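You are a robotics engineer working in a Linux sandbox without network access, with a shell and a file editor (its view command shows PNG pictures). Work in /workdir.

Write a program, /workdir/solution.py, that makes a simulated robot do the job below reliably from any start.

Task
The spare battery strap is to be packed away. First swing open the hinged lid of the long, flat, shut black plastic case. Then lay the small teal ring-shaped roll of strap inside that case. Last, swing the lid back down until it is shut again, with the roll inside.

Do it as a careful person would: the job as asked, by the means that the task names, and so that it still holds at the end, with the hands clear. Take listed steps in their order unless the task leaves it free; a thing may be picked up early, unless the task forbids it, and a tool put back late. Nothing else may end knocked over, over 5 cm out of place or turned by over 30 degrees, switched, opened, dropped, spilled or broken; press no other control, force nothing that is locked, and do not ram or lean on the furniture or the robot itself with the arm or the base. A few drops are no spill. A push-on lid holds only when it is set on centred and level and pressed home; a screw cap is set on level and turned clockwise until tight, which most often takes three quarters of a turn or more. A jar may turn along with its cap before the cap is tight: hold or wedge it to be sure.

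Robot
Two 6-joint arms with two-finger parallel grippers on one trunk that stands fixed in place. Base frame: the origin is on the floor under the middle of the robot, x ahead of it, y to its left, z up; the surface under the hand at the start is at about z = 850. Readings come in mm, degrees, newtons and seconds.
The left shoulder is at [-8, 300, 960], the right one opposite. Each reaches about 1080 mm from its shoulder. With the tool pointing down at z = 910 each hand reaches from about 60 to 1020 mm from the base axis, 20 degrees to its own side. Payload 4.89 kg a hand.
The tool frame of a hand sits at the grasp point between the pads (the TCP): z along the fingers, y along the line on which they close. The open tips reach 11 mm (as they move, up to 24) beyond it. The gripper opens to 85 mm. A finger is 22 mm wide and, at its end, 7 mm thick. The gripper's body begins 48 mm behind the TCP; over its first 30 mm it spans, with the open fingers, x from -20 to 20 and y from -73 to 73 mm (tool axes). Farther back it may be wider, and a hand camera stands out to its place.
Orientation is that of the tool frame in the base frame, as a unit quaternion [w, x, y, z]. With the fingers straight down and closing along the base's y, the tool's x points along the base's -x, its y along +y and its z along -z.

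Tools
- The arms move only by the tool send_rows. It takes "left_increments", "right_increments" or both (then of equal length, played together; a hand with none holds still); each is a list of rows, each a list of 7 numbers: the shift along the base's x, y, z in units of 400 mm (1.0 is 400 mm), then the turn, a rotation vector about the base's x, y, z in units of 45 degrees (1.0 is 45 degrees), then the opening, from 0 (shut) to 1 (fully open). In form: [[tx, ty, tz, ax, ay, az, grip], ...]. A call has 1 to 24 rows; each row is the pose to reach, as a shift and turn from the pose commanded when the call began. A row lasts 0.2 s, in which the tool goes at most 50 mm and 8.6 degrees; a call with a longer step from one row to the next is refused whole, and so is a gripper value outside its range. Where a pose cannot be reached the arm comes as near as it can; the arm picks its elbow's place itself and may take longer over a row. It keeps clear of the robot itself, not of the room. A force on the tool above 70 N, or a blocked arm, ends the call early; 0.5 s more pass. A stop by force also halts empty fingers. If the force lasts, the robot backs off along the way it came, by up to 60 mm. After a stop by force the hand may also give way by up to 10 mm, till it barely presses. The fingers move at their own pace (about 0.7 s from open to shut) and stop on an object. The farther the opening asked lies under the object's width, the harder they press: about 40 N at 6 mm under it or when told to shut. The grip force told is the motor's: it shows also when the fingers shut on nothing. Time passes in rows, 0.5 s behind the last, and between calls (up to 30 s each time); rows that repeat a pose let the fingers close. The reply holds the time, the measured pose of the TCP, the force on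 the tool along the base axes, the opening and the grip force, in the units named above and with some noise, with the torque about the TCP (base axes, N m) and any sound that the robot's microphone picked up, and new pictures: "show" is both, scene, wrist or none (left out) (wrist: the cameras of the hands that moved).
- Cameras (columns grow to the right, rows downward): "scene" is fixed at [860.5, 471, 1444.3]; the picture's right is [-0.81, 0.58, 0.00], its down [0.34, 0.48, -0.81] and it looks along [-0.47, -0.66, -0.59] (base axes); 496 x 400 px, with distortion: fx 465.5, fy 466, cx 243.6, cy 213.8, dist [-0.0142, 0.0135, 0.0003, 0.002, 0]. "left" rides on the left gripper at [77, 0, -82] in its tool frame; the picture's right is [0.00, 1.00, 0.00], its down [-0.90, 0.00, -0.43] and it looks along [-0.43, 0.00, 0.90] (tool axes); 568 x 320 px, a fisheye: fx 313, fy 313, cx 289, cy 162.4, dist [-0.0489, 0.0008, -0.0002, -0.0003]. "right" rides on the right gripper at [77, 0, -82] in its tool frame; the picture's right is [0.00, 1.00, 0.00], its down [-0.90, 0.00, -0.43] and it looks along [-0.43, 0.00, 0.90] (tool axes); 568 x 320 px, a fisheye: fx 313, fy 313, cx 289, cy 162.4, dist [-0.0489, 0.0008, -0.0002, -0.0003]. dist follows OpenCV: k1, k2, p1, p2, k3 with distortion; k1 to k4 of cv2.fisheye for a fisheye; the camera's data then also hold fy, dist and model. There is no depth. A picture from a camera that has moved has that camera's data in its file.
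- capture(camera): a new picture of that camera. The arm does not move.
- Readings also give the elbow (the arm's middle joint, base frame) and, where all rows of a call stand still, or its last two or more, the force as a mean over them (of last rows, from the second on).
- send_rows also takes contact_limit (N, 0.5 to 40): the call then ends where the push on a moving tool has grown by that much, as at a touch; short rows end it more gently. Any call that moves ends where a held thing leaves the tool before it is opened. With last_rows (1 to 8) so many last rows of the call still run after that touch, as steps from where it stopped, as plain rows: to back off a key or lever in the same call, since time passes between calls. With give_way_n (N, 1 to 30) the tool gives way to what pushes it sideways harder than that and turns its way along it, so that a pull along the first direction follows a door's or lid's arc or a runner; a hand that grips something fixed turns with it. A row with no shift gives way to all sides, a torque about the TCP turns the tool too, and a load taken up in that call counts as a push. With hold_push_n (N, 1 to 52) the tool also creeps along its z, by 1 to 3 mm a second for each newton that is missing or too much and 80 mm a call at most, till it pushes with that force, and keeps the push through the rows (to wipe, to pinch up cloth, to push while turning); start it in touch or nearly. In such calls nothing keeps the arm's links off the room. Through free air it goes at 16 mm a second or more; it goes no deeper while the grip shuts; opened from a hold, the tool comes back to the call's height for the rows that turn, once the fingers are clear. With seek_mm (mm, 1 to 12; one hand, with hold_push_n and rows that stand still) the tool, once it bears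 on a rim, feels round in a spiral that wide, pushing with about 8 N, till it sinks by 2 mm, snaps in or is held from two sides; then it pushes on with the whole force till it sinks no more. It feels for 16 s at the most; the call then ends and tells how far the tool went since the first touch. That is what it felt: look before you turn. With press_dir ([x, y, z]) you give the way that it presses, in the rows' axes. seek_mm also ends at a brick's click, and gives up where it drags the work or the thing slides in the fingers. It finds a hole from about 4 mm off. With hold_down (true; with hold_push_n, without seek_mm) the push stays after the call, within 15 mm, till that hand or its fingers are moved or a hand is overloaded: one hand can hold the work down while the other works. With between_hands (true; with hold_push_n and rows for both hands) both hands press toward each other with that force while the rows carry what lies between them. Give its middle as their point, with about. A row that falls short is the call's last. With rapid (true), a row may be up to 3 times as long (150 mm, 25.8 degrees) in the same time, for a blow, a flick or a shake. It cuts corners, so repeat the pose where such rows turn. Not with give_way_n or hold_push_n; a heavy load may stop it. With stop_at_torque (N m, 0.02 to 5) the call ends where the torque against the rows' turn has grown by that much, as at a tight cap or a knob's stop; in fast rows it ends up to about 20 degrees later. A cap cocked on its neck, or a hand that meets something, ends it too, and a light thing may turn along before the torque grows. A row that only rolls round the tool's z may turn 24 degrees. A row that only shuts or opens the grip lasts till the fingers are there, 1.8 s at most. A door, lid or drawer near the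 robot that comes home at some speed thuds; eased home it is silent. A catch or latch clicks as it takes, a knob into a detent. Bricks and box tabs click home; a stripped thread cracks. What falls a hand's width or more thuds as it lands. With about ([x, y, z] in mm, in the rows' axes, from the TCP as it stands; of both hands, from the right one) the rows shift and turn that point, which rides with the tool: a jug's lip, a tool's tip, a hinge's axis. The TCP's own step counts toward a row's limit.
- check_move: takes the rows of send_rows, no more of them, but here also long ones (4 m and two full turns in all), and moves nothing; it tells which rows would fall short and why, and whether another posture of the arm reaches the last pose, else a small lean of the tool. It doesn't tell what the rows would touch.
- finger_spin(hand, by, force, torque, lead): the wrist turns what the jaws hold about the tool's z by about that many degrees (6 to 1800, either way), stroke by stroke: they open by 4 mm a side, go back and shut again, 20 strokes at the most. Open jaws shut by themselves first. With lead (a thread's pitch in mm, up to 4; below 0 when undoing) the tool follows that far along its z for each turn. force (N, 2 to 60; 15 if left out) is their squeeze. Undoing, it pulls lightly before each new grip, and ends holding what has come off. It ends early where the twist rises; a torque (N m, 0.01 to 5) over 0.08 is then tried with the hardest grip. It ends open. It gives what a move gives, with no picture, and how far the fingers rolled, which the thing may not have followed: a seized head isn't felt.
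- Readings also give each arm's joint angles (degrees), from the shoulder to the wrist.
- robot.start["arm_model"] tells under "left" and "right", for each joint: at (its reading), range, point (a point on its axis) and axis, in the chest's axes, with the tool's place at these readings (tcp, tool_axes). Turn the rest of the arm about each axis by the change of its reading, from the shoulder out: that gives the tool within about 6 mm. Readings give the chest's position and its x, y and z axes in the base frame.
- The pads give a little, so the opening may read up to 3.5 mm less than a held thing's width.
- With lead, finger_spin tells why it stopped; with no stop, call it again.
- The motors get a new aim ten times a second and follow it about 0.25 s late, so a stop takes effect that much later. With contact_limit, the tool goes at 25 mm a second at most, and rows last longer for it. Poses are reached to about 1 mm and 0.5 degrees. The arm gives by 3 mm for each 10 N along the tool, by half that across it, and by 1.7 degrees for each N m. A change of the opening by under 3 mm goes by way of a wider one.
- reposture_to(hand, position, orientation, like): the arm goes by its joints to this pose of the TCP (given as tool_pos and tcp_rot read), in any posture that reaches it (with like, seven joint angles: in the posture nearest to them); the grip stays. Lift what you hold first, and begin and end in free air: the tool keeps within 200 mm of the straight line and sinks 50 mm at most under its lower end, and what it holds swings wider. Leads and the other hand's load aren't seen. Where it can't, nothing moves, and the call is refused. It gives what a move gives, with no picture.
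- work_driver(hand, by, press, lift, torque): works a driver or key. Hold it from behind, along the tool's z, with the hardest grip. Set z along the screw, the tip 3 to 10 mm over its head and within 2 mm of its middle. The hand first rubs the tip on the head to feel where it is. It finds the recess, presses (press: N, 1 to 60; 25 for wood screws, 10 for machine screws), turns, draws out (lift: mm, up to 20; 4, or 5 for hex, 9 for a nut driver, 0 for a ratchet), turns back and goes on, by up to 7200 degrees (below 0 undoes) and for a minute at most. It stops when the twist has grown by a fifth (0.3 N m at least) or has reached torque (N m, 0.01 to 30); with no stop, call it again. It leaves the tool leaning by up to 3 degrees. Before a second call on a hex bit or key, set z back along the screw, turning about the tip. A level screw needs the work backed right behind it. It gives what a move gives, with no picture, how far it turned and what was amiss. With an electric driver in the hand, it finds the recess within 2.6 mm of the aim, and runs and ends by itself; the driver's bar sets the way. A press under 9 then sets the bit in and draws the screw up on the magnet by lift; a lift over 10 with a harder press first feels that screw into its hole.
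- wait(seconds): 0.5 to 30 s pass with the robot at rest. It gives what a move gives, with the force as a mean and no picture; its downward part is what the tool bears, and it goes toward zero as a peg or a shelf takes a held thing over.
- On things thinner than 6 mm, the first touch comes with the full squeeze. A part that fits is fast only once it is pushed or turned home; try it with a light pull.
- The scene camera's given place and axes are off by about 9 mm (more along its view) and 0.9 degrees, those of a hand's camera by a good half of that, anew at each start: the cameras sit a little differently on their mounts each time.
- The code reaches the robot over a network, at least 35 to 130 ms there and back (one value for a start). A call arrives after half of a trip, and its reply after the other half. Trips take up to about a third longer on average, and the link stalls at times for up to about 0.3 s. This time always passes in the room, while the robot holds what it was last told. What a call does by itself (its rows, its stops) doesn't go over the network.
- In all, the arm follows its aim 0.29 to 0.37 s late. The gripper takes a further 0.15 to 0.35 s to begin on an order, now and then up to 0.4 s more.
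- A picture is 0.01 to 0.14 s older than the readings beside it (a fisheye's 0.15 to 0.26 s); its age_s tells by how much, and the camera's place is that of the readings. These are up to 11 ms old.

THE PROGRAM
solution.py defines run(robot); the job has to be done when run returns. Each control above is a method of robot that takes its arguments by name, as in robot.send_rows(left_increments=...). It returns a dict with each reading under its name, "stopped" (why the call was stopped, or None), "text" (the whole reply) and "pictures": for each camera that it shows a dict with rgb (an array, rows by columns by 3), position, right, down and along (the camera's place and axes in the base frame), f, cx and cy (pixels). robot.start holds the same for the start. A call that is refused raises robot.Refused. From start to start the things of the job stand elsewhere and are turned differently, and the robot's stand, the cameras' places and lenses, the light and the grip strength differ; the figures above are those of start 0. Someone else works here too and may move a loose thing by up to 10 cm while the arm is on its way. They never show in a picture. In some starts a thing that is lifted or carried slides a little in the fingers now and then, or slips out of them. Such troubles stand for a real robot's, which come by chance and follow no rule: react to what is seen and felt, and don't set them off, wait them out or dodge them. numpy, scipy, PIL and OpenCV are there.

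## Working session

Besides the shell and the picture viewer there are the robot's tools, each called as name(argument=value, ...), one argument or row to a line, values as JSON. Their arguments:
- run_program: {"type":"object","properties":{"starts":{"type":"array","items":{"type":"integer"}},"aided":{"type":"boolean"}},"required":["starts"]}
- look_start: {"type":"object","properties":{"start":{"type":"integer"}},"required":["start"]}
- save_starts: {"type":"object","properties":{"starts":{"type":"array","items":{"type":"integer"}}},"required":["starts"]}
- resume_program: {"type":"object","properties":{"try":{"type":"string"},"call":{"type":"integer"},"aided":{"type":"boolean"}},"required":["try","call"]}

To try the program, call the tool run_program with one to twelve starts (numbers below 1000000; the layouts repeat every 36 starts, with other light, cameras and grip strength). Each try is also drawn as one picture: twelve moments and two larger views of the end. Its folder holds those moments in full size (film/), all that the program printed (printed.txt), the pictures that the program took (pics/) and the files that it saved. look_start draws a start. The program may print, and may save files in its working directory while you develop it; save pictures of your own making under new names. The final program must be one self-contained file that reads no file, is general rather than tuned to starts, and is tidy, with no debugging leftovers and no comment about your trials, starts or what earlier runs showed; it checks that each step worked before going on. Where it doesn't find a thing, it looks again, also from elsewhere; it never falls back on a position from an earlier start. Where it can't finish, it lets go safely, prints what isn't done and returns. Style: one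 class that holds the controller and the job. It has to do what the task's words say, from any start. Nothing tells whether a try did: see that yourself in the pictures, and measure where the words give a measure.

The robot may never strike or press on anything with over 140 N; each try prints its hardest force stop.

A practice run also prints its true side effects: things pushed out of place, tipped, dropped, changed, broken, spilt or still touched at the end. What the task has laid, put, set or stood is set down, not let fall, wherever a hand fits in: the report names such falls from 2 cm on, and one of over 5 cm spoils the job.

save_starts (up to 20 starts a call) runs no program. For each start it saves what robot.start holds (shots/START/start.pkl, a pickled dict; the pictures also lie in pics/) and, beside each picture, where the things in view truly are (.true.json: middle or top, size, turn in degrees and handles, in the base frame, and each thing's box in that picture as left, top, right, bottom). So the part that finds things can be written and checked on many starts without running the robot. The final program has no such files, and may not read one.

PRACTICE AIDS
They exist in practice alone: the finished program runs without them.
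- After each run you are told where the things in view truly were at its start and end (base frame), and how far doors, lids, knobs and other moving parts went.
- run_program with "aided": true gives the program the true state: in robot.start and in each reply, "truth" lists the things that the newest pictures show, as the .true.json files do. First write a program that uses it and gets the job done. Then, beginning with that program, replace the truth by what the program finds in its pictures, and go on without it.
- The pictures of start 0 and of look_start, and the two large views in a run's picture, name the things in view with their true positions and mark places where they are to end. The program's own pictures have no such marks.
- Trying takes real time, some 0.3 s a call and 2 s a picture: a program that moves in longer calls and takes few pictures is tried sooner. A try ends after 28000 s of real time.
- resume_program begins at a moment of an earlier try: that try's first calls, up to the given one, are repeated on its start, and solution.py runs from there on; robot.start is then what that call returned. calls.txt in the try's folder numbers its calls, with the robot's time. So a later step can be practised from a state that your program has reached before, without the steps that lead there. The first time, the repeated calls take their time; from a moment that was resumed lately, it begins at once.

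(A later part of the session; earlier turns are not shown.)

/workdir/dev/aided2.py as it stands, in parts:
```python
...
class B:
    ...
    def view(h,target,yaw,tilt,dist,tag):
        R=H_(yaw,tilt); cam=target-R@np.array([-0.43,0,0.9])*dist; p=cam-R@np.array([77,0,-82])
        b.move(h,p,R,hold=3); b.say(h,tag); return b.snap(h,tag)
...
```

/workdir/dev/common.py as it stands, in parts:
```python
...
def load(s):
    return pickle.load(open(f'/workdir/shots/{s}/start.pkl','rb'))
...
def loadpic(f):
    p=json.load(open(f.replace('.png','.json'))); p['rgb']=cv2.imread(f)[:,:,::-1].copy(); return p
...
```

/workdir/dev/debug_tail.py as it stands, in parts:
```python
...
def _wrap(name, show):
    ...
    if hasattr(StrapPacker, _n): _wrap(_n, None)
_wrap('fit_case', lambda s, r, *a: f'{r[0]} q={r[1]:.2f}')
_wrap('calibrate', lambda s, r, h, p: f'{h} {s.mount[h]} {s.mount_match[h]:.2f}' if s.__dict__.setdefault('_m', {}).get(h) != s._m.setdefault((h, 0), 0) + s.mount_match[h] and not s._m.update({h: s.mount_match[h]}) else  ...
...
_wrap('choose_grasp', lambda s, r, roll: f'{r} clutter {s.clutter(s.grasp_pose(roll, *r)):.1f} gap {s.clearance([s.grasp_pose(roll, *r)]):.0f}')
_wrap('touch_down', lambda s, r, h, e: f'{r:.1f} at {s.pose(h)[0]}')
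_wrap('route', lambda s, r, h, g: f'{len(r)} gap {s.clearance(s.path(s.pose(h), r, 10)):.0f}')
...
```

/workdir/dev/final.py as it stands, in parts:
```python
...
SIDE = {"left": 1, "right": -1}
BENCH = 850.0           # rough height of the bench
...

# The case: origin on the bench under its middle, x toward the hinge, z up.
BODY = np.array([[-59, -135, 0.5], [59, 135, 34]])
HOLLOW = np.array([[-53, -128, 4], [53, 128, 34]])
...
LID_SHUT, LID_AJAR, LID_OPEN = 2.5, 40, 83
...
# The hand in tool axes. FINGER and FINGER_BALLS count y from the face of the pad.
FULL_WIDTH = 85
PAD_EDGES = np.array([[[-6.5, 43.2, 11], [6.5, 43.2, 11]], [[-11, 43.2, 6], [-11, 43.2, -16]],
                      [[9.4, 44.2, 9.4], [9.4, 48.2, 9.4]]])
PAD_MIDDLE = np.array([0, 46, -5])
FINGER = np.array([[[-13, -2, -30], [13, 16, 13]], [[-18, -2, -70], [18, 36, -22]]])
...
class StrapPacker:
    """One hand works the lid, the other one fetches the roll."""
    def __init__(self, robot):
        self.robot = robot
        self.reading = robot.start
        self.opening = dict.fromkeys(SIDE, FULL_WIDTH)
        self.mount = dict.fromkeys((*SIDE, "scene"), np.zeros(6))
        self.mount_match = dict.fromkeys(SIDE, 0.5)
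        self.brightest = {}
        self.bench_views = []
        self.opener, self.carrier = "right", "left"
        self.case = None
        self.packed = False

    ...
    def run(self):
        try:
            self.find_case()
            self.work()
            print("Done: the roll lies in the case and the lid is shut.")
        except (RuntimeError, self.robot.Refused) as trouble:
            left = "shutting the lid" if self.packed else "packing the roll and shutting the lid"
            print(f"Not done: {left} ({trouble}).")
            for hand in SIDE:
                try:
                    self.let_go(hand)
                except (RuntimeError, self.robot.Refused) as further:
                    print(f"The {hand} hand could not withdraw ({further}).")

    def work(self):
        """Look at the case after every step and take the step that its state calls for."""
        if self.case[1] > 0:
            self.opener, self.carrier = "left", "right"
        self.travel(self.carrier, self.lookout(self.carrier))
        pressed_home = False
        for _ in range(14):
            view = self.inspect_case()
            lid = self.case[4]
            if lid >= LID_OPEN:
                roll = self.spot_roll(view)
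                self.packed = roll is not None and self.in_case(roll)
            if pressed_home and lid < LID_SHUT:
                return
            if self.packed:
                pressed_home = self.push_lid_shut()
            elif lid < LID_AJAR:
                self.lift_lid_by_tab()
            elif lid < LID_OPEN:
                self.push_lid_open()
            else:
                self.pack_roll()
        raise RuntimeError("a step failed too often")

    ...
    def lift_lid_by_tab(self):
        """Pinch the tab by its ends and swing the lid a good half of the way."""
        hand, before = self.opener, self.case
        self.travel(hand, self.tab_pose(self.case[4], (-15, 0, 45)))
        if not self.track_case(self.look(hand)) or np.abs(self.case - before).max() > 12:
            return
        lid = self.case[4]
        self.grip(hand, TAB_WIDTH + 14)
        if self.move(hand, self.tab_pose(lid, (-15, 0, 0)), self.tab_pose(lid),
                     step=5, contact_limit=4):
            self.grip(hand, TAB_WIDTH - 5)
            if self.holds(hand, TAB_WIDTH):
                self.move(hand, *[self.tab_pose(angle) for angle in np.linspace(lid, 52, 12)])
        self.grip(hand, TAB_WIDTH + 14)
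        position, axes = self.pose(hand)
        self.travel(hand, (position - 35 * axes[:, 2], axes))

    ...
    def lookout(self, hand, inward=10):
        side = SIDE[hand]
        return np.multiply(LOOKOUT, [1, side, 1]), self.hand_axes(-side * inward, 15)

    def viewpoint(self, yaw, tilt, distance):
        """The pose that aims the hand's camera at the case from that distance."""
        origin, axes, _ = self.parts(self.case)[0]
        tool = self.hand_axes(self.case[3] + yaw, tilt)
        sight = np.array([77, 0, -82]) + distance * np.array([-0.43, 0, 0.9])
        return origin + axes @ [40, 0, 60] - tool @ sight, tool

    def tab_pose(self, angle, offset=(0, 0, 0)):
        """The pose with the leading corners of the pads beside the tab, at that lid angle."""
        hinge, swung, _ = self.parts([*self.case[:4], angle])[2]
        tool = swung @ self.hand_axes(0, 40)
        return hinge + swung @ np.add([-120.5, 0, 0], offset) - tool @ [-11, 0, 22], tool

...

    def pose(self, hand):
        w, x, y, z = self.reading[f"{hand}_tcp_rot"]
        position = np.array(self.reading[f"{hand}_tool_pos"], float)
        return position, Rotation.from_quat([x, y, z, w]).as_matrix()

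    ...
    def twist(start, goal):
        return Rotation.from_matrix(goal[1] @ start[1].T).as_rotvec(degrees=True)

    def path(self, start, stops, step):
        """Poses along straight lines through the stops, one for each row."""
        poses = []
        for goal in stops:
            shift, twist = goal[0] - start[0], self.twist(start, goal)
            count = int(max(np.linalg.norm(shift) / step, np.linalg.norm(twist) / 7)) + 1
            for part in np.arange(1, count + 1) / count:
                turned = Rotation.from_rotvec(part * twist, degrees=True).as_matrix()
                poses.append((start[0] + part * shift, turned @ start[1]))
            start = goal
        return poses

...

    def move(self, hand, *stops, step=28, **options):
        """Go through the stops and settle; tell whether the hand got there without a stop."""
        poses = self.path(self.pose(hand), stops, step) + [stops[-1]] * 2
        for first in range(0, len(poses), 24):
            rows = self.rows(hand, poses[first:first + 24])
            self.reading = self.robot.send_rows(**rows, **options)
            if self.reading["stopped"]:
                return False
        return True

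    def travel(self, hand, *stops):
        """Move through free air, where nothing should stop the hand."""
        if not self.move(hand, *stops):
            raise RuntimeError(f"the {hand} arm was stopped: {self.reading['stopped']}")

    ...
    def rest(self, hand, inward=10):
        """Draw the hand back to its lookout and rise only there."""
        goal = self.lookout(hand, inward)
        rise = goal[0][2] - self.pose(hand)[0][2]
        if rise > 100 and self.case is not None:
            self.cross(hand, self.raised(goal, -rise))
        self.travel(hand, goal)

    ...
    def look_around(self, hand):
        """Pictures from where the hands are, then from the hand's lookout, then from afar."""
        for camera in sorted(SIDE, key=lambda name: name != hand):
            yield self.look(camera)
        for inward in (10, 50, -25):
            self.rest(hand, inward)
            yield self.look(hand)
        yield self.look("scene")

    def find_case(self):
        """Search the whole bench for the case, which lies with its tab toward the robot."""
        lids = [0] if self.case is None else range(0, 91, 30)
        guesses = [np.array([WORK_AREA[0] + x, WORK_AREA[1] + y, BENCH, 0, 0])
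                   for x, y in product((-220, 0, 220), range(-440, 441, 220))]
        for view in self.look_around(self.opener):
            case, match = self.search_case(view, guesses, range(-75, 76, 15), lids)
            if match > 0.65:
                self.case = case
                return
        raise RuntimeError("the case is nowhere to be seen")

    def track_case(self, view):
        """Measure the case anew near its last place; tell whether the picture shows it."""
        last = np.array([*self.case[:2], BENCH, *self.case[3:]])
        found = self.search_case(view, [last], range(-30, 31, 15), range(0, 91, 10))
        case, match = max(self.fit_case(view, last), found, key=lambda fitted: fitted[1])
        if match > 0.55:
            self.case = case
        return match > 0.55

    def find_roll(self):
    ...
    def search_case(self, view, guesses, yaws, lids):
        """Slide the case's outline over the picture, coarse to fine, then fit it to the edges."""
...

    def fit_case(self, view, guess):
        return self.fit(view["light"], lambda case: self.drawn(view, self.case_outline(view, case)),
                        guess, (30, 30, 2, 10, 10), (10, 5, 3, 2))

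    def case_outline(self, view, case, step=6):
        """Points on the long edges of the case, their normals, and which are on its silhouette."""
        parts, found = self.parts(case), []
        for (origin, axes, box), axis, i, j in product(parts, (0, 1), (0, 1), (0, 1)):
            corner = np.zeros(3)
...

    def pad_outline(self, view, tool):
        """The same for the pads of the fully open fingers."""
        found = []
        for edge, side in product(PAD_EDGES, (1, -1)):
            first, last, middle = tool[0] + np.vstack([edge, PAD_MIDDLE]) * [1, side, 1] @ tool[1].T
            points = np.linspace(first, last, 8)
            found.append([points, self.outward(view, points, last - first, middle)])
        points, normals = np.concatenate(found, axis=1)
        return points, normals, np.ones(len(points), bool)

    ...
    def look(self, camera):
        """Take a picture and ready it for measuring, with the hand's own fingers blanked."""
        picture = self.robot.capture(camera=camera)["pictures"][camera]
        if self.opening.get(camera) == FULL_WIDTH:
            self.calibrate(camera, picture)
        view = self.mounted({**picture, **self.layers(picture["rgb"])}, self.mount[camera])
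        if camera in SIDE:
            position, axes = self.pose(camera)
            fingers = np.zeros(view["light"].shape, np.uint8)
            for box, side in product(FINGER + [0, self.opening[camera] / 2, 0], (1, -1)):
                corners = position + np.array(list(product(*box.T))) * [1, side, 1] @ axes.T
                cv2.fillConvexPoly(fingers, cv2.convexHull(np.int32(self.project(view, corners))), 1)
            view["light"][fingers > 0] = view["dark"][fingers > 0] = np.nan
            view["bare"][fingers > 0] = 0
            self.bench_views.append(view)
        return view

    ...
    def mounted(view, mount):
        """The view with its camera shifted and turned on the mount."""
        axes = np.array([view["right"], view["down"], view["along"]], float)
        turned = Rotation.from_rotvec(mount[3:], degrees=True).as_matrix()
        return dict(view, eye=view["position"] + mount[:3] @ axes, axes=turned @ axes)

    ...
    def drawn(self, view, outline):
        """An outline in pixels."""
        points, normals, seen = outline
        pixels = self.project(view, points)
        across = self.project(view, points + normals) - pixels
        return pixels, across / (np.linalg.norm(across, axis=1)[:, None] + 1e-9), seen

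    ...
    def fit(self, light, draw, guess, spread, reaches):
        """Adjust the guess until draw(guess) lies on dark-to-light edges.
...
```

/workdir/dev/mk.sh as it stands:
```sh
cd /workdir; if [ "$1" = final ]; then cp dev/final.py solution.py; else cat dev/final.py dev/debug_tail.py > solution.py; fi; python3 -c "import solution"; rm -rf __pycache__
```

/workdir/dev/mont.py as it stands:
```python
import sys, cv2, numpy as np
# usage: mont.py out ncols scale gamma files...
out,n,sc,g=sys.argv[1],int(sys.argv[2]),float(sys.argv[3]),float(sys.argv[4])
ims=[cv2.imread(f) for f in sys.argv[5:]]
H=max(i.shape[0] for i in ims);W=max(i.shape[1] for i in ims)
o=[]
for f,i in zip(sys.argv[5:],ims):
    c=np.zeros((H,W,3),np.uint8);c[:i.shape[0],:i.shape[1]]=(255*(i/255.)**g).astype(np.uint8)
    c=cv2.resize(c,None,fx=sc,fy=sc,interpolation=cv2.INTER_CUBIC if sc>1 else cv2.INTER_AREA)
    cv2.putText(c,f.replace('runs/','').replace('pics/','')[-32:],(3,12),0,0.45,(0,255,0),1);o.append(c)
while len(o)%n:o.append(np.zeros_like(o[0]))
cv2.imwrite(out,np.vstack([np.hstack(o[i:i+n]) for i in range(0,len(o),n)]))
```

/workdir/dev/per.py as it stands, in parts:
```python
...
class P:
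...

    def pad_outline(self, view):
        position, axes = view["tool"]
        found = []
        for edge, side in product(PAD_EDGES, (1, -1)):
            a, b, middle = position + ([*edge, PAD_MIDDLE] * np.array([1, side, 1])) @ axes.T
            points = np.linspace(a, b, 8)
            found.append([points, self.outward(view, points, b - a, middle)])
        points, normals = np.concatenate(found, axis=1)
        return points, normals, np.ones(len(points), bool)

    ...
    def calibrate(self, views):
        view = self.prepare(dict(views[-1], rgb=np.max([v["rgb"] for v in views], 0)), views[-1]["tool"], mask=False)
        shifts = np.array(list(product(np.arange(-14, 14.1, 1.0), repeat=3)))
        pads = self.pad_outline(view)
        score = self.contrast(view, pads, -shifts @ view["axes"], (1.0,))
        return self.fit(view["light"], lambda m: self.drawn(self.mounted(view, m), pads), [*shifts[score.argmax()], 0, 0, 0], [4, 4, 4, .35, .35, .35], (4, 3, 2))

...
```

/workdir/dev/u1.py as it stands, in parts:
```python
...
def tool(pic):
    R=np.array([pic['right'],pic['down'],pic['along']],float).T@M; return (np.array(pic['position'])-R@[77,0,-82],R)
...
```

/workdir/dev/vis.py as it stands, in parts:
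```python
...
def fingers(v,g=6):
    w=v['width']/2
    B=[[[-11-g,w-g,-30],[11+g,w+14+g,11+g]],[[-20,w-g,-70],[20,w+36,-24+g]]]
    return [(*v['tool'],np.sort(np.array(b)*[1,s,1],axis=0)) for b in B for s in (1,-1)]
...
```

```bash
cd /workdir && head -16 runs/009_start36/calls.txt | cut -c1-250; ls runs/009_start36/pics | head -20; grep -h " err " runs/007_start7/printed.txt | cut -c1-110 | head -24; cd dev; python3 - <<'EOF'
from u1 import *
for f in sorted(glob.glob('/workdir/runs/009_start36/pics/*right.png'))[:5]: print(f,tool(loadpic(f))[0])
EOF
cd ..; python3 dev/mont.py dev/v.png 2 1.2 0.7 $(ls runs/009_start36/pics/*right.png | sed -n 3,5p) $(ls runs/009_start42/pics/*right.png | sed -n 5p)
```

```text
1 0.1 s capture
2 4.2 s send_rows
3 6.5 s send_rows
4 6.6 s capture
5 10.2 s send_rows
6 10.3 s capture
7 13.0 s send_rows
8 16.6 s send_rows
9 18.5 s send_rows
10 22.1 s send_rows
11 23.4 s send_rows
12 24.9 s send_rows
13 26.9 s send_rows
14 27.0 s capture
15 30.4 s send_rows
16 30.5 s capture
000_left.json
000_left.png
000_right.json
000_right.png
000_scene.json
000_scene.png
001_right.json
001_right.png
005_right.json
005_right.png
007_right.json
007_right.png
018_right.json
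018_right.png
021_right.json
021_right.png
023_right.json
023_right.png
026_right.json
026_right.png
v1 t 4.1 pos [ 622.4 -174.1 1069.9] err [ 1.1  0.9 -0.1] aerr [ 0.1  0.1 -0. ] F [-0.4, 0.1, 0.5] T [0.0, 0.01
v2 t 6.8 pos [ 635.6 -214.6 1079.2] err [0.  0.2 0.2] aerr [0.2 0.4 0.1] F [-0.4, -0.4, 0.8] T [0.03, -0.02, 0
v3 t 10.7 pos [ 635.4 -134.6 1079.1] err [-0.2  0.6  0.1] aerr [ 0.1 -0.   0.1] F [-0.7, -0.3, 0.2] T [0.0, -0
v4 t 13.5 pos [ 671.2 -174.8 1015.3] err [ 0.   0.2 -0.7] aerr [ 0.2  0.  -0.2] F [-0.1, 0.3, 0.8] T [-0.01, -
l1 t 20.0 pos [ 650.5 -126.3 1078. ] err [-0.7 -0.2 -1. ] aerr [0.1 0.2 0.1] F [-0.3, -0.4, 0.3] T [-0.01, 0.0
l2 t 22.7 pos [ 628.1 -159.9 1060.7] err [-0.1  0.3 -0.3] aerr [ 0.1  0.3 -0.3] F [-0.3, -0.7, 0.1] T [0.02, 0
v5 t 29.0 pos [ 618.7 -174.8  976. ] err [-0.6  0.2  0. ] aerr [ 0.   0.2 -0.1] F [1.3, -0.3, 0.1] T [0.01, 0.
 t 32.9 pos [ 569.9 -175.4  895.9] err [-0.  -0.4  0.1] aerr [ 0.   0.1 -0.1] F [-0.2, -0.3, 0.2] T [0.01, -0.
 t 34.6 pos [ 584.7 -175.2  895.8] err [-0.2 -0.2  0. ] aerr [0.1 0.2 0. ] F [-0.1, -0.4, 0.2] T [0.04, 0.02, 
grip t 36.1 pos [ 585.8 -175.   895.7] err [ 0.9  0.  -0.1] aerr [0.1 0.1 0. ] F [-0.8, -0.9, -0.4] T [0.16, -
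swung50 t 39.4 pos [ 642.2 -175.2 1002.6] err [-0.6 -0.2  0.4] aerr [ 0.1 -0.2  0.1] F [-1.5, 0.2, -0.4] T [0.
regrip t 46.5 pos [ 636.2 -174.8  996. ] err [-0.   0.2 -0.4] aerr [-0.  -0.1  0.1] F [-1.3, 0.7, 0.4] T [0.01
swung39 t 49.8 pos [ 725.6 -175.  1030.3] err [0.1 0.  0.5] aerr [-0.1 -0.1  0.2] F [0.3, -0.6, -4.1] T [-0.07
rel t 51.1 pos [ 725.6 -175.  1030.4] err [0.1 0.  0.6] aerr [-0.1 -0.1  0.2] F [0.5, -0.1, -0.5] T [0.01, 0.0
o1 t 55.0 pos [ 607.3 -175.4 1111.6] err [-0.5 -0.4  0.1] aerr [0.1 0.2 0.2] F [0.3, 0.8, 0.2] T [0.0, 0.02, 0
o2 t 57.7 pos [ 638.6 -247.3 1128.2] err [0.3 0.2 0.1] aerr [ 0.2  0.2 -0. ] F [-0.4, 0.0, -0.1] T [0.01, 0.01
over150 t 63.3 pos [ 917.9  180.9 1008.1] err [ 1.   0.2 -1.4] aerr [0.2 0.  0.1] F [-0.1, 0.8, 0.2] T [-0.01,
over60 t 65.1 pos [956.6 167.5 929.3] err [-0.   1.3 -0.7] aerr [0.2 0.  0.1] F [0.3, -0.1, 1.5] T [0.01, -0.0
over0 t 68.5 pos [982.8 156.4 876.7] err [-0.3 -0.2 -0.3] aerr [0.2 0.  0.1] F [0.3, -0.3, 0.3] T [0.02, 0.0, 
grip t 70.7 pos [982.9 156.6 876.8] err [-0.2 -0.  -0.2] aerr [0.2 0.  0.1] F [0.1, -1.3, 0.1] T [-0.02, -0.01
lift t 72.4 pos [982.9 157.4 922.4] err [-0.2  0.8  0.4] aerr [0.2 0.  0.1] F [-0.2, -0.1, -0.3] T [0.02, 0.0,
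above t 80.1 pos [ 646.2 -124.9  921.4] err [-0.2  0.1 -0.6] aerr [-0.2 -0.  -0.1] F [-0.6, 0.3, 0.4] T [-0.01
set t 83.6 pos [ 646.1 -125.   880.6] err [0. 0. 0.] aerr [0. 0. 0.] F [0.0, 0.6, 0.5] T [-0.03, -0.03, 0.01] 
open t 85.0 pos [ 646.  -125.   880.6] err [-0.1  0.   0. ] aerr [0. 0. 0.] F [0.6, 0.9, -0.6] T [-0.02, -0.02
/workdir/runs/009_start36/pics/000_right.png [ 497.5 -257.8 1230.8]
/workdir/runs/009_start36/pics/001_right.png [ 497.6 -257.7 1230.9]
/workdir/runs/009_start36/pics/005_right.png [ 560.5 -173.7 1110. ]
/workdir/runs/009_start36/pics/007_right.png [ 518.1 -175.6  938.6]
/workdir/runs/009_start36/pics/018_right.png [ 560.  -176.7 1110.2]
```

View /workdir/dev/v.png

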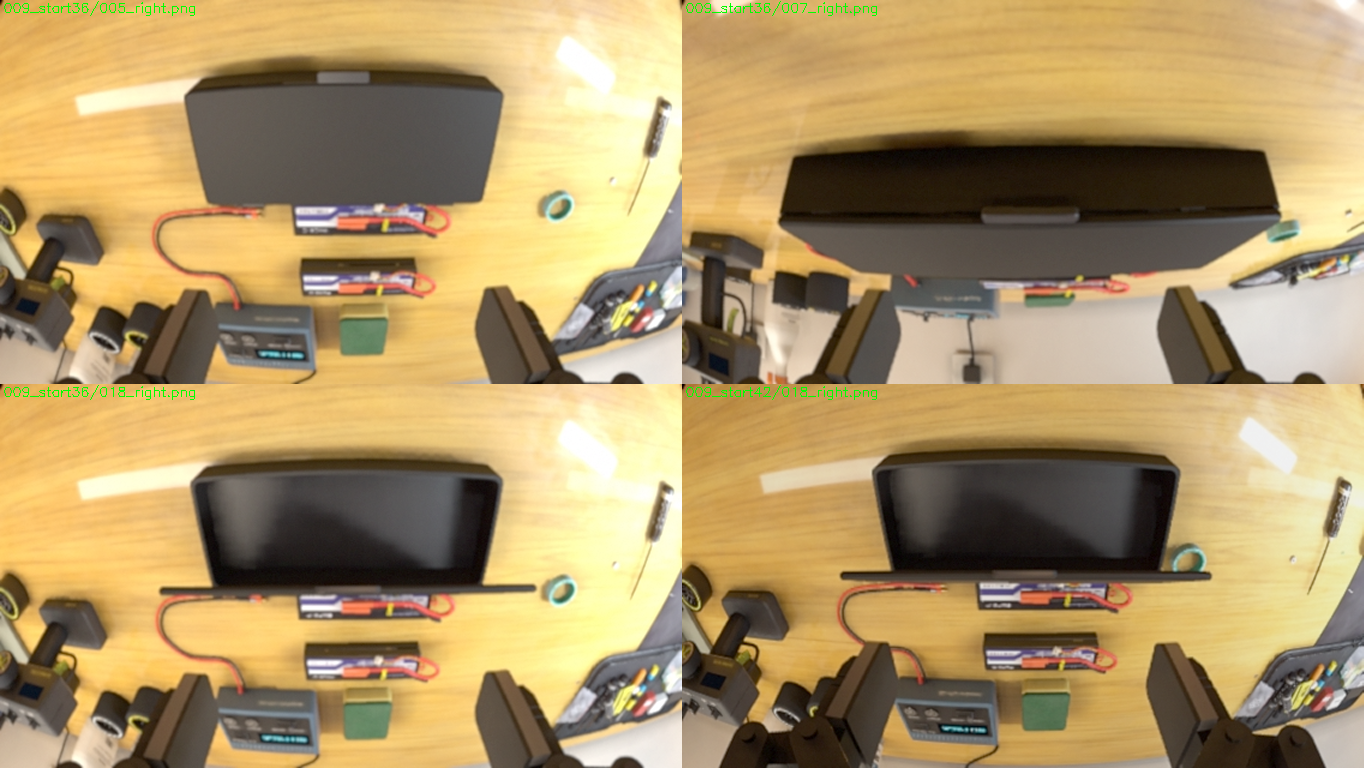

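```bash
cd /workdir && grep -h "STOP" runs/007_start*/printed.txt | sort | uniq | cut -c1-300 | head -3
python3 - <<'EOF'
s=open('dev/final.py').read()
def rep(a,b,n=1):
    global s
    assert s.count(a)>=1,a
    if n==1: assert s.count(a)==1,a
    s=s.replace(a,b)
rep('''FULL_WIDTH = 85
''','''FULL_WIDTH = 85
CAMERA = np.array([77, 0, -82])
CAMERA_AXES = np.array([[0, 1, 0], [-0.9026, 0, -0.4305], [-0.4305, 0, 0.9026]])
''')
rep('''        sight = np.array([77, 0, -82]) + distance * np.array([-0.43, 0, 0.9])
        return origin + axes @ [40, 0, 60] - tool @ sight, tool''','''        return origin + axes @ [40, 0, 60] - tool @ (CAMERA + distance * CAMERA_AXES[2]), tool''')
rep('self.pose(hand)','self.pose[hand]',0)
rep('''    def pose(self, hand):''','''    def measured(self, hand):''')
rep('''        self.opening = dict''','''        self.pose = {hand: self.measured(hand) for hand in SIDE}
        self.opening = dict''')
rep('''            count = int(max(np.linalg.norm(shift) / step, np.linalg.norm(twist) / 7)) + 1
            for part in np.arange(1, count + 1) / count:
''','''            count = int(max(np.linalg.norm(shift) / step, np.linalg.norm(twist) / 8) * np.pi / 2) + 1
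            for part in np.sin(np.linspace(0, np.pi / 2, count + 1)[1:]) ** 2:
''')
rep('through the stops, one for each row."""','through the stops, one for each row, easing in and out."""')
rep('''step) + [stops[-1]] * 2
        for first in range(0, len(poses), 24):
            rows = self.rows(hand, poses[first:first + 24])
            self.reading = self.robot.send_rows(**rows, **options)
            if self.reading["stopped"]:
                return False
''','''step) + [stops[-1]] * 2
        for first in range(0, len(poses), 24):
            batch = poses[first:first + 24]
            self.reading = self.robot.send_rows(**self.rows(hand, batch), **options)
            self.pose[hand] = batch[-1]
            if self.reading["stopped"]:
                self.pose = {name: self.measured(name) for name in SIDE}
                return False
''')
rep('step=28,','step=32,')
rep('''[self.pose[hand]]))
''','''[self.pose[hand]]))
        self.pose[hand] = self.measured(hand)
''')
rep('position, axes = self.pose(camera)','position, axes = view["tool"]')
rep('self.pad_outline(view, self.pose[hand])','self.pad_outline(view)')
rep('''    def pad_outline(self, view, tool):
        """The same for the pads of the fully open fingers."""
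        found = []''','''    def pad_outline(self, view):
        """The same for the pads of the fully open fingers."""
        (position, axes), found = view["tool"], []''')
rep('tool[0] + np.vstack([edge, PAD_MIDDLE]) * [1, side, 1] @ tool[1].T','position + np.vstack([edge, PAD_MIDDLE]) * [1, side, 1] @ axes.T')
rep('''        return dict(view, eye=view["position"] + mount[:3] @ axes, axes=turned @ axes)''','''        tool = axes.T @ CAMERA_AXES
        return dict(view, eye=view["position"] + mount[:3] @ axes, axes=turned @ axes,
                    tool=(view["position"] - tool @ CAMERA, tool))''')
open('dev/final.py','w').write(s)
s=open('dev/debug_tail.py').read().replace('s.pose(h)','s.measured(h)')
open('dev/debug_tail.py','w').write(s)
EOF
cat > dev/off.py <<'EOF'
from common import *
import final, time
np.set_printoptions(precision=1,suppress=True,linewidth=200)
class Fake:
    start=load(0); Refused=ValueError
    def capture(s,camera): return {'pictures':{camera:s.pic}}
    def check_move(s,**k): return {}
def new(): return final.StrapPacker(Fake())
def look(p,f,cam=None,opening=85):
    if isinstance(f,str): cam=f.split('_')[-1][:-4]; f=loadpic(f); f['position']=np.array(f['position'])
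    p.robot.pic=f
    if cam!='scene': p.opening[cam]=opening
    return p.look(cam)
def pics(run,cam=''): return sorted(glob.glob(f'/workdir/runs/{run}/pics/*{cam}.png'))
EOF
cd dev; python3 - <<'EOF'
from off import *
for run,c in (('009_start36',[623,-176]),('009_start42',[570,-226])):
    p=new(); V=[look(p,f) for f in pics(run,'right')[1:6]]; print(p.mount_match)
    for v in (V[1],V[3]):
        print([ (a,round(r[0][4]),round(r[0][2]),round(float(r[1]),2)) for a in (0,10,20,30,40,45,50,55,60,70,80,90) for r in [p.fit_case(v,[*c,850,0,a])]])
EOF
```

```text
STOP stopped in row 11 (left hand): the arm was blocked; the commanded pose is now the measured one
STOP stopped in row 2 (left hand): the arm was blocked (hand on something outside); the commanded pose is now the measured one
STOP stopped in row 20 (right hand): the force on the tool changed by as much as was asked; the commanded pose now lies on the row's line, as far along as the tool got
{'left': 0.5, 'right': np.float64(0.7333333333333333)}
[(0, -1, 849, 0.85), (10, -1, 849, 0.84), (20, -1, 849, 0.88), (30, -1, 849, 0.88), (40, 39, 850, 0.55), (45, 66, 852, 0.53), (50, 61, 853, 0.59), (55, 55, 851, 0.56), (60, 61, 853, 0.59), (70, 73, 851, 0.54), (80, 79, 851, 0.61), (90, 96, 851, 0.64)]
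[(0, -8, 845, 0.8), (10, -6, 845, 0.79), (20, -5, 845, 0.77), (30, -2, 845, 0.72), (40, 54, 843, 0.78), (45, 53, 847, 0.93), (50, 53, 847, 0.94), (55, 53, 847, 0.93), (60, 60, 848, 0.61), (70, 74, 849, 0.58), (80, 80, 849, 0.62), (90, 98, 849, 0.64)]
{'left': 0.5, 'right': np.float64(0.8)}
[(0, -1, 850, 0.9), (10, -1, 850, 0.89), (20, 0, 849, 0.89), (30, 22, 849, 0.59), (40, 43, 853, 0.58), (45, 46, 853, 0.59), (50, 47, 853, 0.6), (55, 56, 851, 0.6), (60, 61, 853, 0.59), (70, 74, 851, 0.61), (80, 81, 851, 0.66), (90, 85, 851, 0.67)]
[(0, -6, 846, 0.82), (10, 2, 851, 0.74), (20, 3, 851, 0.75), (30, 28, 848, 0.65), (40, 48, 848, 0.72), (45, 51, 847, 0.78), (50, 53, 847, 0.91), (55, 53, 847, 0.91), (60, 63, 850, 0.6), (70, 75, 849, 0.62), (80, 82, 849, 0.67), (90, 86, 849, 0.67)]
```

```bash
cd /workdir && cat > dev/ed.py <<'EOF'
s=open('/workdir/dev/final.py').read()
def rep(a,b,n=1):
    global s
    assert s.count(a)>=1,a
    if n==1: assert s.count(a)==1,a
    s=s.replace(a,b); open('/workdir/dev/final.py','w').write(s)
EOF
cd dev; python3 - <<'EOF'
from ed import rep
rep('''            self.find_case()
            self.work()''','''            self.survey()
            self.work()''')
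rep('''    def work(self):
        """Look at the case after every step and take the step that its state calls for."""
        if self.case[1] > 0:
            self.opener, self.carrier = "left", "right"
        self.travel(self.carrier, self.lookout(self.carrier))
''','''    def survey(self):
        """Calibrate the hand cameras, find the case and give the lid to the nearer hand."""
        for hand in SIDE:
            for _ in self.look_around(hand):
                if self.mount_match[hand] > 0.85:
                    break
        self.find_case()
        if self.case[1] > 0:
            self.opener, self.carrier = "left", "right"
        self.rest(self.carrier)

    def work(self):
        """Look at the case after every step and take the step that its state calls for."""
''')
rep('''np.linspace(lid, 52, 12)])
''','''np.linspace(lid, 52, 13)])
                self.case[4] = np.linalg.norm(self.twist(self.tab_pose(0), self.pose[hand]))
''')
rep('''        """Pictures from where the hands are, then from the hand's lookout, then from afar."""
        for camera in sorted(SIDE, key=lambda name: name != hand):
            yield self.look(camera)
        for inward in (10, 50, -25):
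            self.rest(hand, inward)
            yield self.look(hand)
        yield self.look("scene")
''','''        """Pictures from where the hand is, then from its lookout, then by the other cameras."""
        yield self.look(hand)
        for inward in (10, 50, -25):
            self.rest(hand, inward)
            yield self.look(hand)
        for camera in self.mount:
            if camera != hand:
                yield self.look(camera)
''')
rep('''        last = np.array([*self.case[:2], BENCH, *self.case[3:]])
        found = self.search_case(view, [last], range(-30, 31, 15), range(0, 91, 10))
        case, match = max(self.fit_case(view, last), found, key=lambda fitted: fitted[1])
        if match > 0.55:
            self.case = case
        return match > 0.55
''','''        near, _ = self.search_case(view, [self.case], range(-30, 31, 15), range(0, 91, 10))
        guesses = [self.case, near] + [[*near[:2], self.case[2], near[3], lid]
                                       for lid in range(0, 91, 6)]
        case, match = max((self.fit_case(view, guess) for guess in guesses), key=lambda fit: fit[1])
        if match > GOOD_MATCH:
            self.case = case
        return match > GOOD_MATCH
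''')
rep('match > 0.65:','match > GOOD_MATCH:')
rep('''
# The case: origin''','''GOOD_MATCH = 0.62       # share of the case's outline that has to meet edges in a picture

# The case: origin''')
rep('''    def fit_case(self, view, guess):
        return self.fit(view["light"], lambda case: self.drawn(view, self.case_outline(view, case)),
                        guess, (30, 30, 2, 10, 10), (10, 5, 3, 2))
''','''    def fit_case(self, view, guess):
        """The case and its match; the height is measured only until the lid has been lifted."""
        lifted = self.case is not None and self.case[4] > LID_SHUT
        case, match = self.fit(view["light"], lambda c: self.drawn(view, self.case_outline(view, c)),
                               guess, (30, 30, 0.1 if lifted else 2, 10, 10), (10, 5, 3, 2))
        beyond_stops = max(-2 - case[4], case[4] - 94, 0)
        return case, match - 0.02 * beyond_stops
''')
s=open('debug_tail.py').read()
s=s.replace("""_wrap('fit_case', lambda s, r, *a: f'{r[0]} q={r[1]:.2f}')""","""_F = []
_wrap('fit_case', lambda s, r, *a: _F.append(r))
def _tc(s, r, v):
    b = max(_F, key=lambda f: f[1]); o = max([f for f in _F if abs(f[0][4] - b[0][4]) > 8] or [b], key=lambda f: f[1]); _F.clear()
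    return f'{r} {s.case} q={b[1]:.2f} other {o[0][4]:.0f} {o[1]:.2f}'
_wrap('track_case', _tc)
_wrap('find_case', lambda s, r: f'{s.case} {_F[-1][1]:.2f}' + (_F.clear() or ''))""")
open('debug_tail.py','w').write(s)
EOF
bash mk.sh
```

```text
(no output)
```

run_program(
  starts=[36,42],
)

```text
start 36: the program ran to its end; ended at 195 s after 83 calls; force stops 0; side effects: none; picture: runs/010_start36/film.png
truly, at the start (base frame, mm): battery case lid middle [618.0, -175.0, 888.0], turned to -0.0 degrees (shut 0.0, open 92.0); hook and loop roll middle [708.0, 82.0, 856.0], turned -74.0 degrees; battery case top [619.0, -175.0, 854.0], turned -90.0 degrees; battery case middle [619.0, -175.0, 867.0], turned -90.0 degrees; pack C connector middle [706.0, -161.0, 879.0], turned to -0.0 degrees (shut 0.0, open 40.0); transmitter power switch middle [757.0, -533.0, 1042.0], slid to 0.0 (shut 0.0, open 8.0); pliers handle middle [439.0, 242.0, 858.0], turned to 0.0 degrees (shut 0.0, open 32.0); pliers middle [446.0, 273.0, 857.0], turned -153.0 degrees; battery pack middle [706.0, -147.0, 869.0], turned -90.0 degrees; charging lead plug middle [715.0, -273.0, 853.0], turned 0.0 degrees; body clip middle [481.0, 354.0, 914.0], turned -65.0 degrees
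truly, at the end (base frame, mm): battery case lid middle [615.0, -175.0, 888.0], turned to -0.0 degrees (shut 0.0, open 92.0); hook and loop roll middle [592.0, -184.0, 860.0], turned -58.0 degrees; battery case top [616.0, -175.0, 854.0], turned -90.0 degrees; battery case middle [616.0, -175.0, 867.0], turned -90.0 degrees; pliers handle middle [439.0, 242.0, 858.0], turned to 0.0 degrees (shut 0.0, open 32.0); pliers middle [446.0, 273.0, 857.0], turned -153.0 degrees; pack C connector middle [706.0, -161.0, 879.0], turned to -0.0 degrees (shut 0.0, open 40.0); battery pack middle [706.0, -147.0, 869.0], turned -90.0 degrees; body clip middle [574.0, 363.0, 914.0], turned -144.0 degrees; left body post middle [576.0, 359.0, 909.0], turned to -0.0 degrees (shut -90.0, open 90.0); charging lead plug middle [715.0, -273.0, 853.0], turned 0.0 degrees; hex driver middle [639.0, 217.0, 859.0], turned 1.0 degrees; pack D connector middle [806.0, -161.0, 879.0], turned to -0.0 degrees (shut 0.0, open 40.0); battery pack middle [806.0, -147.0, 869.0], turned -90.0 degrees; left steering knuckle middle [625.0, 415.0, 896.0], turned to 0.0 degrees (shut -14.0, open 14.0); nylon spacer middle [673.0, 164.0, 852.0], turned -86.0 degrees
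truly, parts that move: battery case lid turns from 0 (shut) to 92 (open) degrees: -0 at the start, -0 to 90 on the way, -0 at the end; pack C connector turns from 0 (shut) to 40 (open) degrees: -0 at the start, -0 to -0 on the way, -0 at the end; transmitter power switch slides from 0 (shut) to 8 (open) mm: 0 at the start, 0 to 0 on the way, 0 at the end; pliers handle turns from 0 (shut) to 32 (open) degrees: 0 at the start, 0 to 0 on the way, 0 at the end; right body post turns from -90 (shut) to 90 (open) degrees: -0 at the start, -0 to -0 on the way, -0 at the end; left body post turns from -90 (shut) to 90 (open) degrees: -0 at the start, -0 to -0 on the way, -0 at the end; left steering knuckle turns from -14 (shut) to 14 (open) degrees: 0 at the start, 0 to 0 on the way, 0 at the end; pack A connector turns from 0 (shut) to 40 (open) degrees: -0 at the start, -0 to -0 on the way, -0 at the end

start 42: the program ran to its end; ended at 196 s after 83 calls; force stops 0; side effects: none; picture: runs/010_start42/film.png
truly, at the start (base frame, mm): battery case lid middle [569.0, -225.0, 888.0], turned to -0.0 degrees (shut 0.0, open 92.0); hook and loop roll middle [627.0, -49.0, 856.0], turned 67.0 degrees; battery case top [569.0, -225.0, 854.0], turned -90.0 degrees; pliers handle middle [389.0, 192.0, 858.0], turned to 0.0 degrees (shut 0.0, open 32.0); transmitter power switch middle [707.0, -583.0, 1042.0], slid to 0.0 (shut 0.0, open 8.0); body clip middle [431.0, 304.0, 914.0], turned -65.0 degrees; pliers middle [396.0, 223.0, 857.0], turned -153.0 degrees; right body post middle [435.0, 305.0, 909.0], turned to -0.0 degrees (shut -90.0, open 90.0); battery case middle [569.0, -225.0, 867.0], turned -90.0 degrees; hex driver middle [589.0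, 167.0, 859.0], turned 1.0 degrees; steering trim knob middle [707.0, -632.0, 1043.0], turned to -0.0 degrees (shut -90.0, open 90.0); left body post middle [526.0, 309.0, 909.0], turned to -0.0 degrees (shut -90.0, open 90.0); steering wheel middle [666.0, -644.0, 1002.0], turned to 0.0 degrees (shut 0.0, open 35.0); pack C connector middle [656.0, -211.0, 879.0], turned to -0.0 degrees (shut 0.0, open 40.0); charging lead plug middle [665.0, -323.0, 853.0], turned 0.0 degrees; front wheel middle [378.0, 353.0, 896.0], turned -86.0 degrees
truly, at the end (base frame, mm): battery case lid middle [572.0, -226.0, 888.0], turned to -0.0 degrees (shut 0.0, open 92.0); hook and loop roll middle [569.0, -183.0, 860.0], turned 128.0 degrees; battery case top [573.0, -226.0, 854.0], turned -90.0 degrees; battery case middle [573.0, -226.0, 867.0], turned -90.0 degrees; pliers handle middle [389.0, 192.0, 858.0], turned to 0.0 degrees (shut 0.0, open 32.0); pliers middle [396.0, 223.0, 857.0], turned -153.0 degrees; body clip middle [524.0, 313.0, 914.0], turned -144.0 degrees; left body post middle [526.0, 309.0, 909.0], turned to -0.0 degrees (shut -90.0, open 90.0); pack C connector middle [656.0, -211.0, 879.0], turned to -0.0 degrees (shut 0.0, open 40.0); battery pack middle [656.0, -197.0, 869.0], turned -90.0 degrees; hex driver middle [589.0, 167.0, 859.0], turned 1.0 degrees; charging lead plug middle [665.0, -323.0, 853.0], turned 0.0 degrees; left steering knuckle middle [575.0, 365.0, 896.0], turned to 0.0 degrees (shut -14.0, open 14.0); front wheel middle [581.0, 366.0, 896.0], turned 94.0 degrees; pack D connector middle [756.0, -211.0, 879.0], turned to -0.0 degrees (shut 0.0, open 40.0); battery pack middle [756.0, -197.0, 869.0], turned -90.0 degrees
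truly, parts that move: battery case lid turns from 0 (shut) to 92 (open) degrees: -0 at the start, -0 to 88.7 on the way, -0 at the end; pliers handle turns from 0 (shut) to 32 (open) degrees: 0 at the start, 0 to 0 on the way, 0 at the end; transmitter power switch slides from 0 (shut) to 8 (open) mm: 0 at the start, 0 to 0 on the way, 0 at the end; right body post turns from -90 (shut) to 90 (open) degrees: -0 at the start, -0 to -0 on the way, -0 at the end; steering trim knob turns from -90 (shut) to 90 (open) degrees: -0 at the start, -0 to -0 on the way, -0 at the end; left body post turns from -90 (shut) to 90 (open) degrees: -0 at the start, -0 to -0 on the way, -0 at the end; steering wheel turns from 0 (shut) to 35 (open) degrees: 0 at the start, 0 to 0 on the way, 0 at the end; pack C connector turns from 0 (shut) to 40 (open) degrees: -0 at the start, -0 to -0 on the way, -0 at the end
```

```bash
cd /workdir; for s in 36 42; do cut -c1-170 runs/010_start$s/printed.txt | sed 's/stopped in row//; s/the force on the tool changed by as much as was asked.*/TOUCH/; s/ *$//'; done
```

```text
   calibrate left [ 0.7 -3.3  6.5  0.  -0.  -0. ] 0.55
   calibrate left [ 0.7 -3.2  6.1 -0.   0.   0. ] 0.65
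   calibrate left [ 0.7 -3.2  6.2 -0.   0.   0.1] 0.80
   calibrate right [ 0.3 -7.   5.8  0.  -0.1 -0.5] 0.68
   calibrate right [ 0.2 -7.   5.7  0.  -0.2 -0.5] 0.73
>> find_case t 27.9
   find_case [ 618.3 -173.5  849.9    0.1    0.3] 0.97
   track_case True [ 620.1 -174.1  848.6    0.3   -0.6] q=0.90 other 95 0.62
>> lift_lid_by_tab t 36.3
   move right [ 520.  -174.5  940.3] err 1.5 F [-0.7 -0.5  0.2] w 85.2
   track_case True [ 612.9 -174.4  854.1    0.1   48. ] q=0.92 other 60 0.92
   move right [ 552.  -175.7 1116.7] err 1.8 F [ 0.3 -1.1 -0.4] w 85.2
   track_case True [ 616.7 -174.1  854.1    0.2   -2.1] q=0.85 other 83 0.63
>> lift_lid_by_tab t 47.0
   track_case True [ 615.7 -174.8  851.4    0.2   -1.1] q=0.75 other 92 0.65
   grip right 54 -> 53.8 0.2N
   grip right 35 -> 39.8 21.9N
   move right [ 593.2 -175.1 1008.8] err 2.0 F [-3.5 -0.2  4.7] w 39.8
   grip right 54 -> 53.5 0.1N
   move right [ 600.4 -176.3 1040.5] err 1.8 F [-0.3  0.5  0.6] w 53.5
   track_case True [ 614.7 -175.5  851.4    0.3   52.5] q=0.85 other -0 0.84
>> push_lid_open t 71.9
   grip right 0 -> 0.0 30.6N
   track_case True [ 604.6 -174.3  851.4   -0.7   94.3] q=0.81 other -5 0.60
   spot_roll [706.5  82.5 858.4]
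   spot_roll [712.5  80.  858.4]
>> pick_roll t 102.6
   choose_grasp (-15, 10) clutter 0.0 gap 45
   route 1 gap 44
   spot_roll [709.   81.  858.4]
   choose_grasp (-15, 10) clutter 0.0 gap 45
   route 1 gap 45
   move left [707.1  81.8 871.2] err 5.9 F [-0.2  0.8  0.3] w 58.5   12 (left hand): TOUCH
   touch_down -1.2 at [707.1  81.8 871.2]
   spot_roll [708.5  81.5 858.4]
   grip left 0 -> 38.1 37.7N
>> lay_roll t 129.0
   track_case True [ 612.9 -175.6  851.4    0.3   90.3] q=1.00 other -1 0.63
   route 3 gap 14
   move left [ 596.2 -126.5  880.1] err 6.8 F [-0.4  0.5  0.2] w 38.1   11 (left hand): TOUCH
   touch_down -0.2 at [ 596.2 -126.5  880.1]
   grip left 58 -> 57.7 0.1N
   grip left 58 -> 57.7 0.1N
   grip left 85 -> 85.2 0.0N
   spot_roll [ 601.  -126.5  858.4]
   route 1 gap 48
   move left [ 401.5  200.4 1120. ] err 1.6 F [ 0.2 -0.3  0.1] w 85.2
   track_case True [ 613.7 -174.   851.4    0.3   90.2] q=0.90 other 61 0.55
   spot_roll [ 598.5 -125.   858.4]
>> push_lid_shut t 161.9
   grip right 0 -> 0.0 30.1N
   move right [ 588.9 -174.8  948.7] err 1.6 F [ 0.1  0.  -0.2] w 0.0
   move right [ 580.4 -173.9  914.8] err 6.2 F [ 0.4 -0.6  1.7] w 0.0   12 (right hand): TOUCH
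   track_case True [ 614.4 -173.9  851.4    0.2   -1.2] q=0.85 other 83 0.61
Done: the roll lies in the case and the lid is shut.

   calibrate left [ 3.6  5.9 -0.5  0.   0.1  0.2] 0.55
   calibrate left [ 3.4  6.  -0.1  0.  -0.   0.2] 0.78
   calibrate left [ 3.5  5.9 -0.   0.   0.   0.2] 0.80
   calibrate right [ 2.8  1.3 -1.   0.   0.  -0.2] 0.55
   calibrate right [ 2.4  1.3 -0.8  0.  -0.   0.1] 0.80
>> find_case t 27.8
   find_case [ 566.3 -226.3  849.4   -0.2    0.5] 0.96
   track_case True [ 568.1 -227.7  849.2   -0.1   -0.7] q=0.90 other 81 0.67
>> lift_lid_by_tab t 35.9
   track_case True [ 562.7 -227.2  853.9   -0.    48. ] q=0.96 other 60 0.96
   track_case True [ 565.5 -227.5  853.9    0.    -1.8] q=0.87 other 85 0.67
>> lift_lid_by_tab t 46.8
   track_case True [ 566.6 -226.7  849.9   -0.    -0.2] q=0.83 other 18 0.67
   grip right 54 -> 54.4 0.1N
   grip right 35 -> 39.9 14.7N
   move right [ 545.1 -226.3 1006.5] err 0.9 F [-2.5 -0.4  2.4] w 39.9
   grip right 54 -> 53.8 0.1N
   track_case True [ 570.1 -228.9  849.9    0.4   50.6] q=0.94 other 2 0.76
>> push_lid_open t 71.0
   grip right 0 -> 0.0 22.7N
   track_case True [ 570.6 -228.8  849.9    0.4   88.7] q=0.90 other 61 0.57
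   spot_roll [626.  -52.5 856.9]
   spot_roll [626.5 -48.5 856.9]
>> pick_roll t 102.0
   choose_grasp (-60, 20) clutter 0.0 gap 15
   route 1 gap 17
   spot_roll [627.5 -49.  856.9]
   choose_grasp (-60, 20) clutter 0.0 gap 15
   route 1 gap 16
   move left [625.7 -45.9 871.9] err 8.1 F [-0.2 -0.4  0.4] w 58.2   10 (left hand): TOUCH
   touch_down 1.1 at [625.7 -45.9 871.9]
   spot_roll [627.5 -49.  856.9]
   grip left 0 -> 38.7 29.3N
>> lay_roll t 128.5
   track_case True [ 570.  -232.7  849.9    0.6   89.6] q=0.89 other -3 0.64
   route 3 gap 14
   move left [ 565.8 -182.8  881.1] err 9.3 F [0.3 0.8 0.5] w 38.7   10 (left hand): TOUCH
   touch_down 2.3 at [ 565.8 -182.8  881.1]
   grip left 58 -> 57.6 0.0N
   grip left 58 -> 57.6 0.0N
   grip left 85 -> 85.1 0.0N
   spot_roll [ 573.5 -182.5  856.9]
   route 1 gap 34
   track_case True [ 570.3 -228.5  849.9    0.4   89.1] q=0.98 other 61 0.58
   spot_roll [ 571.  -183.5  856.9]
>> push_lid_shut t 162.9
   grip right 0 -> 0.0 24.1N
   move right [ 535.7 -229.   914.6] err 7.4 F [0.4 0.9 0.5] w 0.0   10 (right hand): TOUCH
   track_case True [ 570.7 -228.4  849.9    0.4    0.6] q=0.97 other 84 0.63
Done: the roll lies in the case and the lid is shut.
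```

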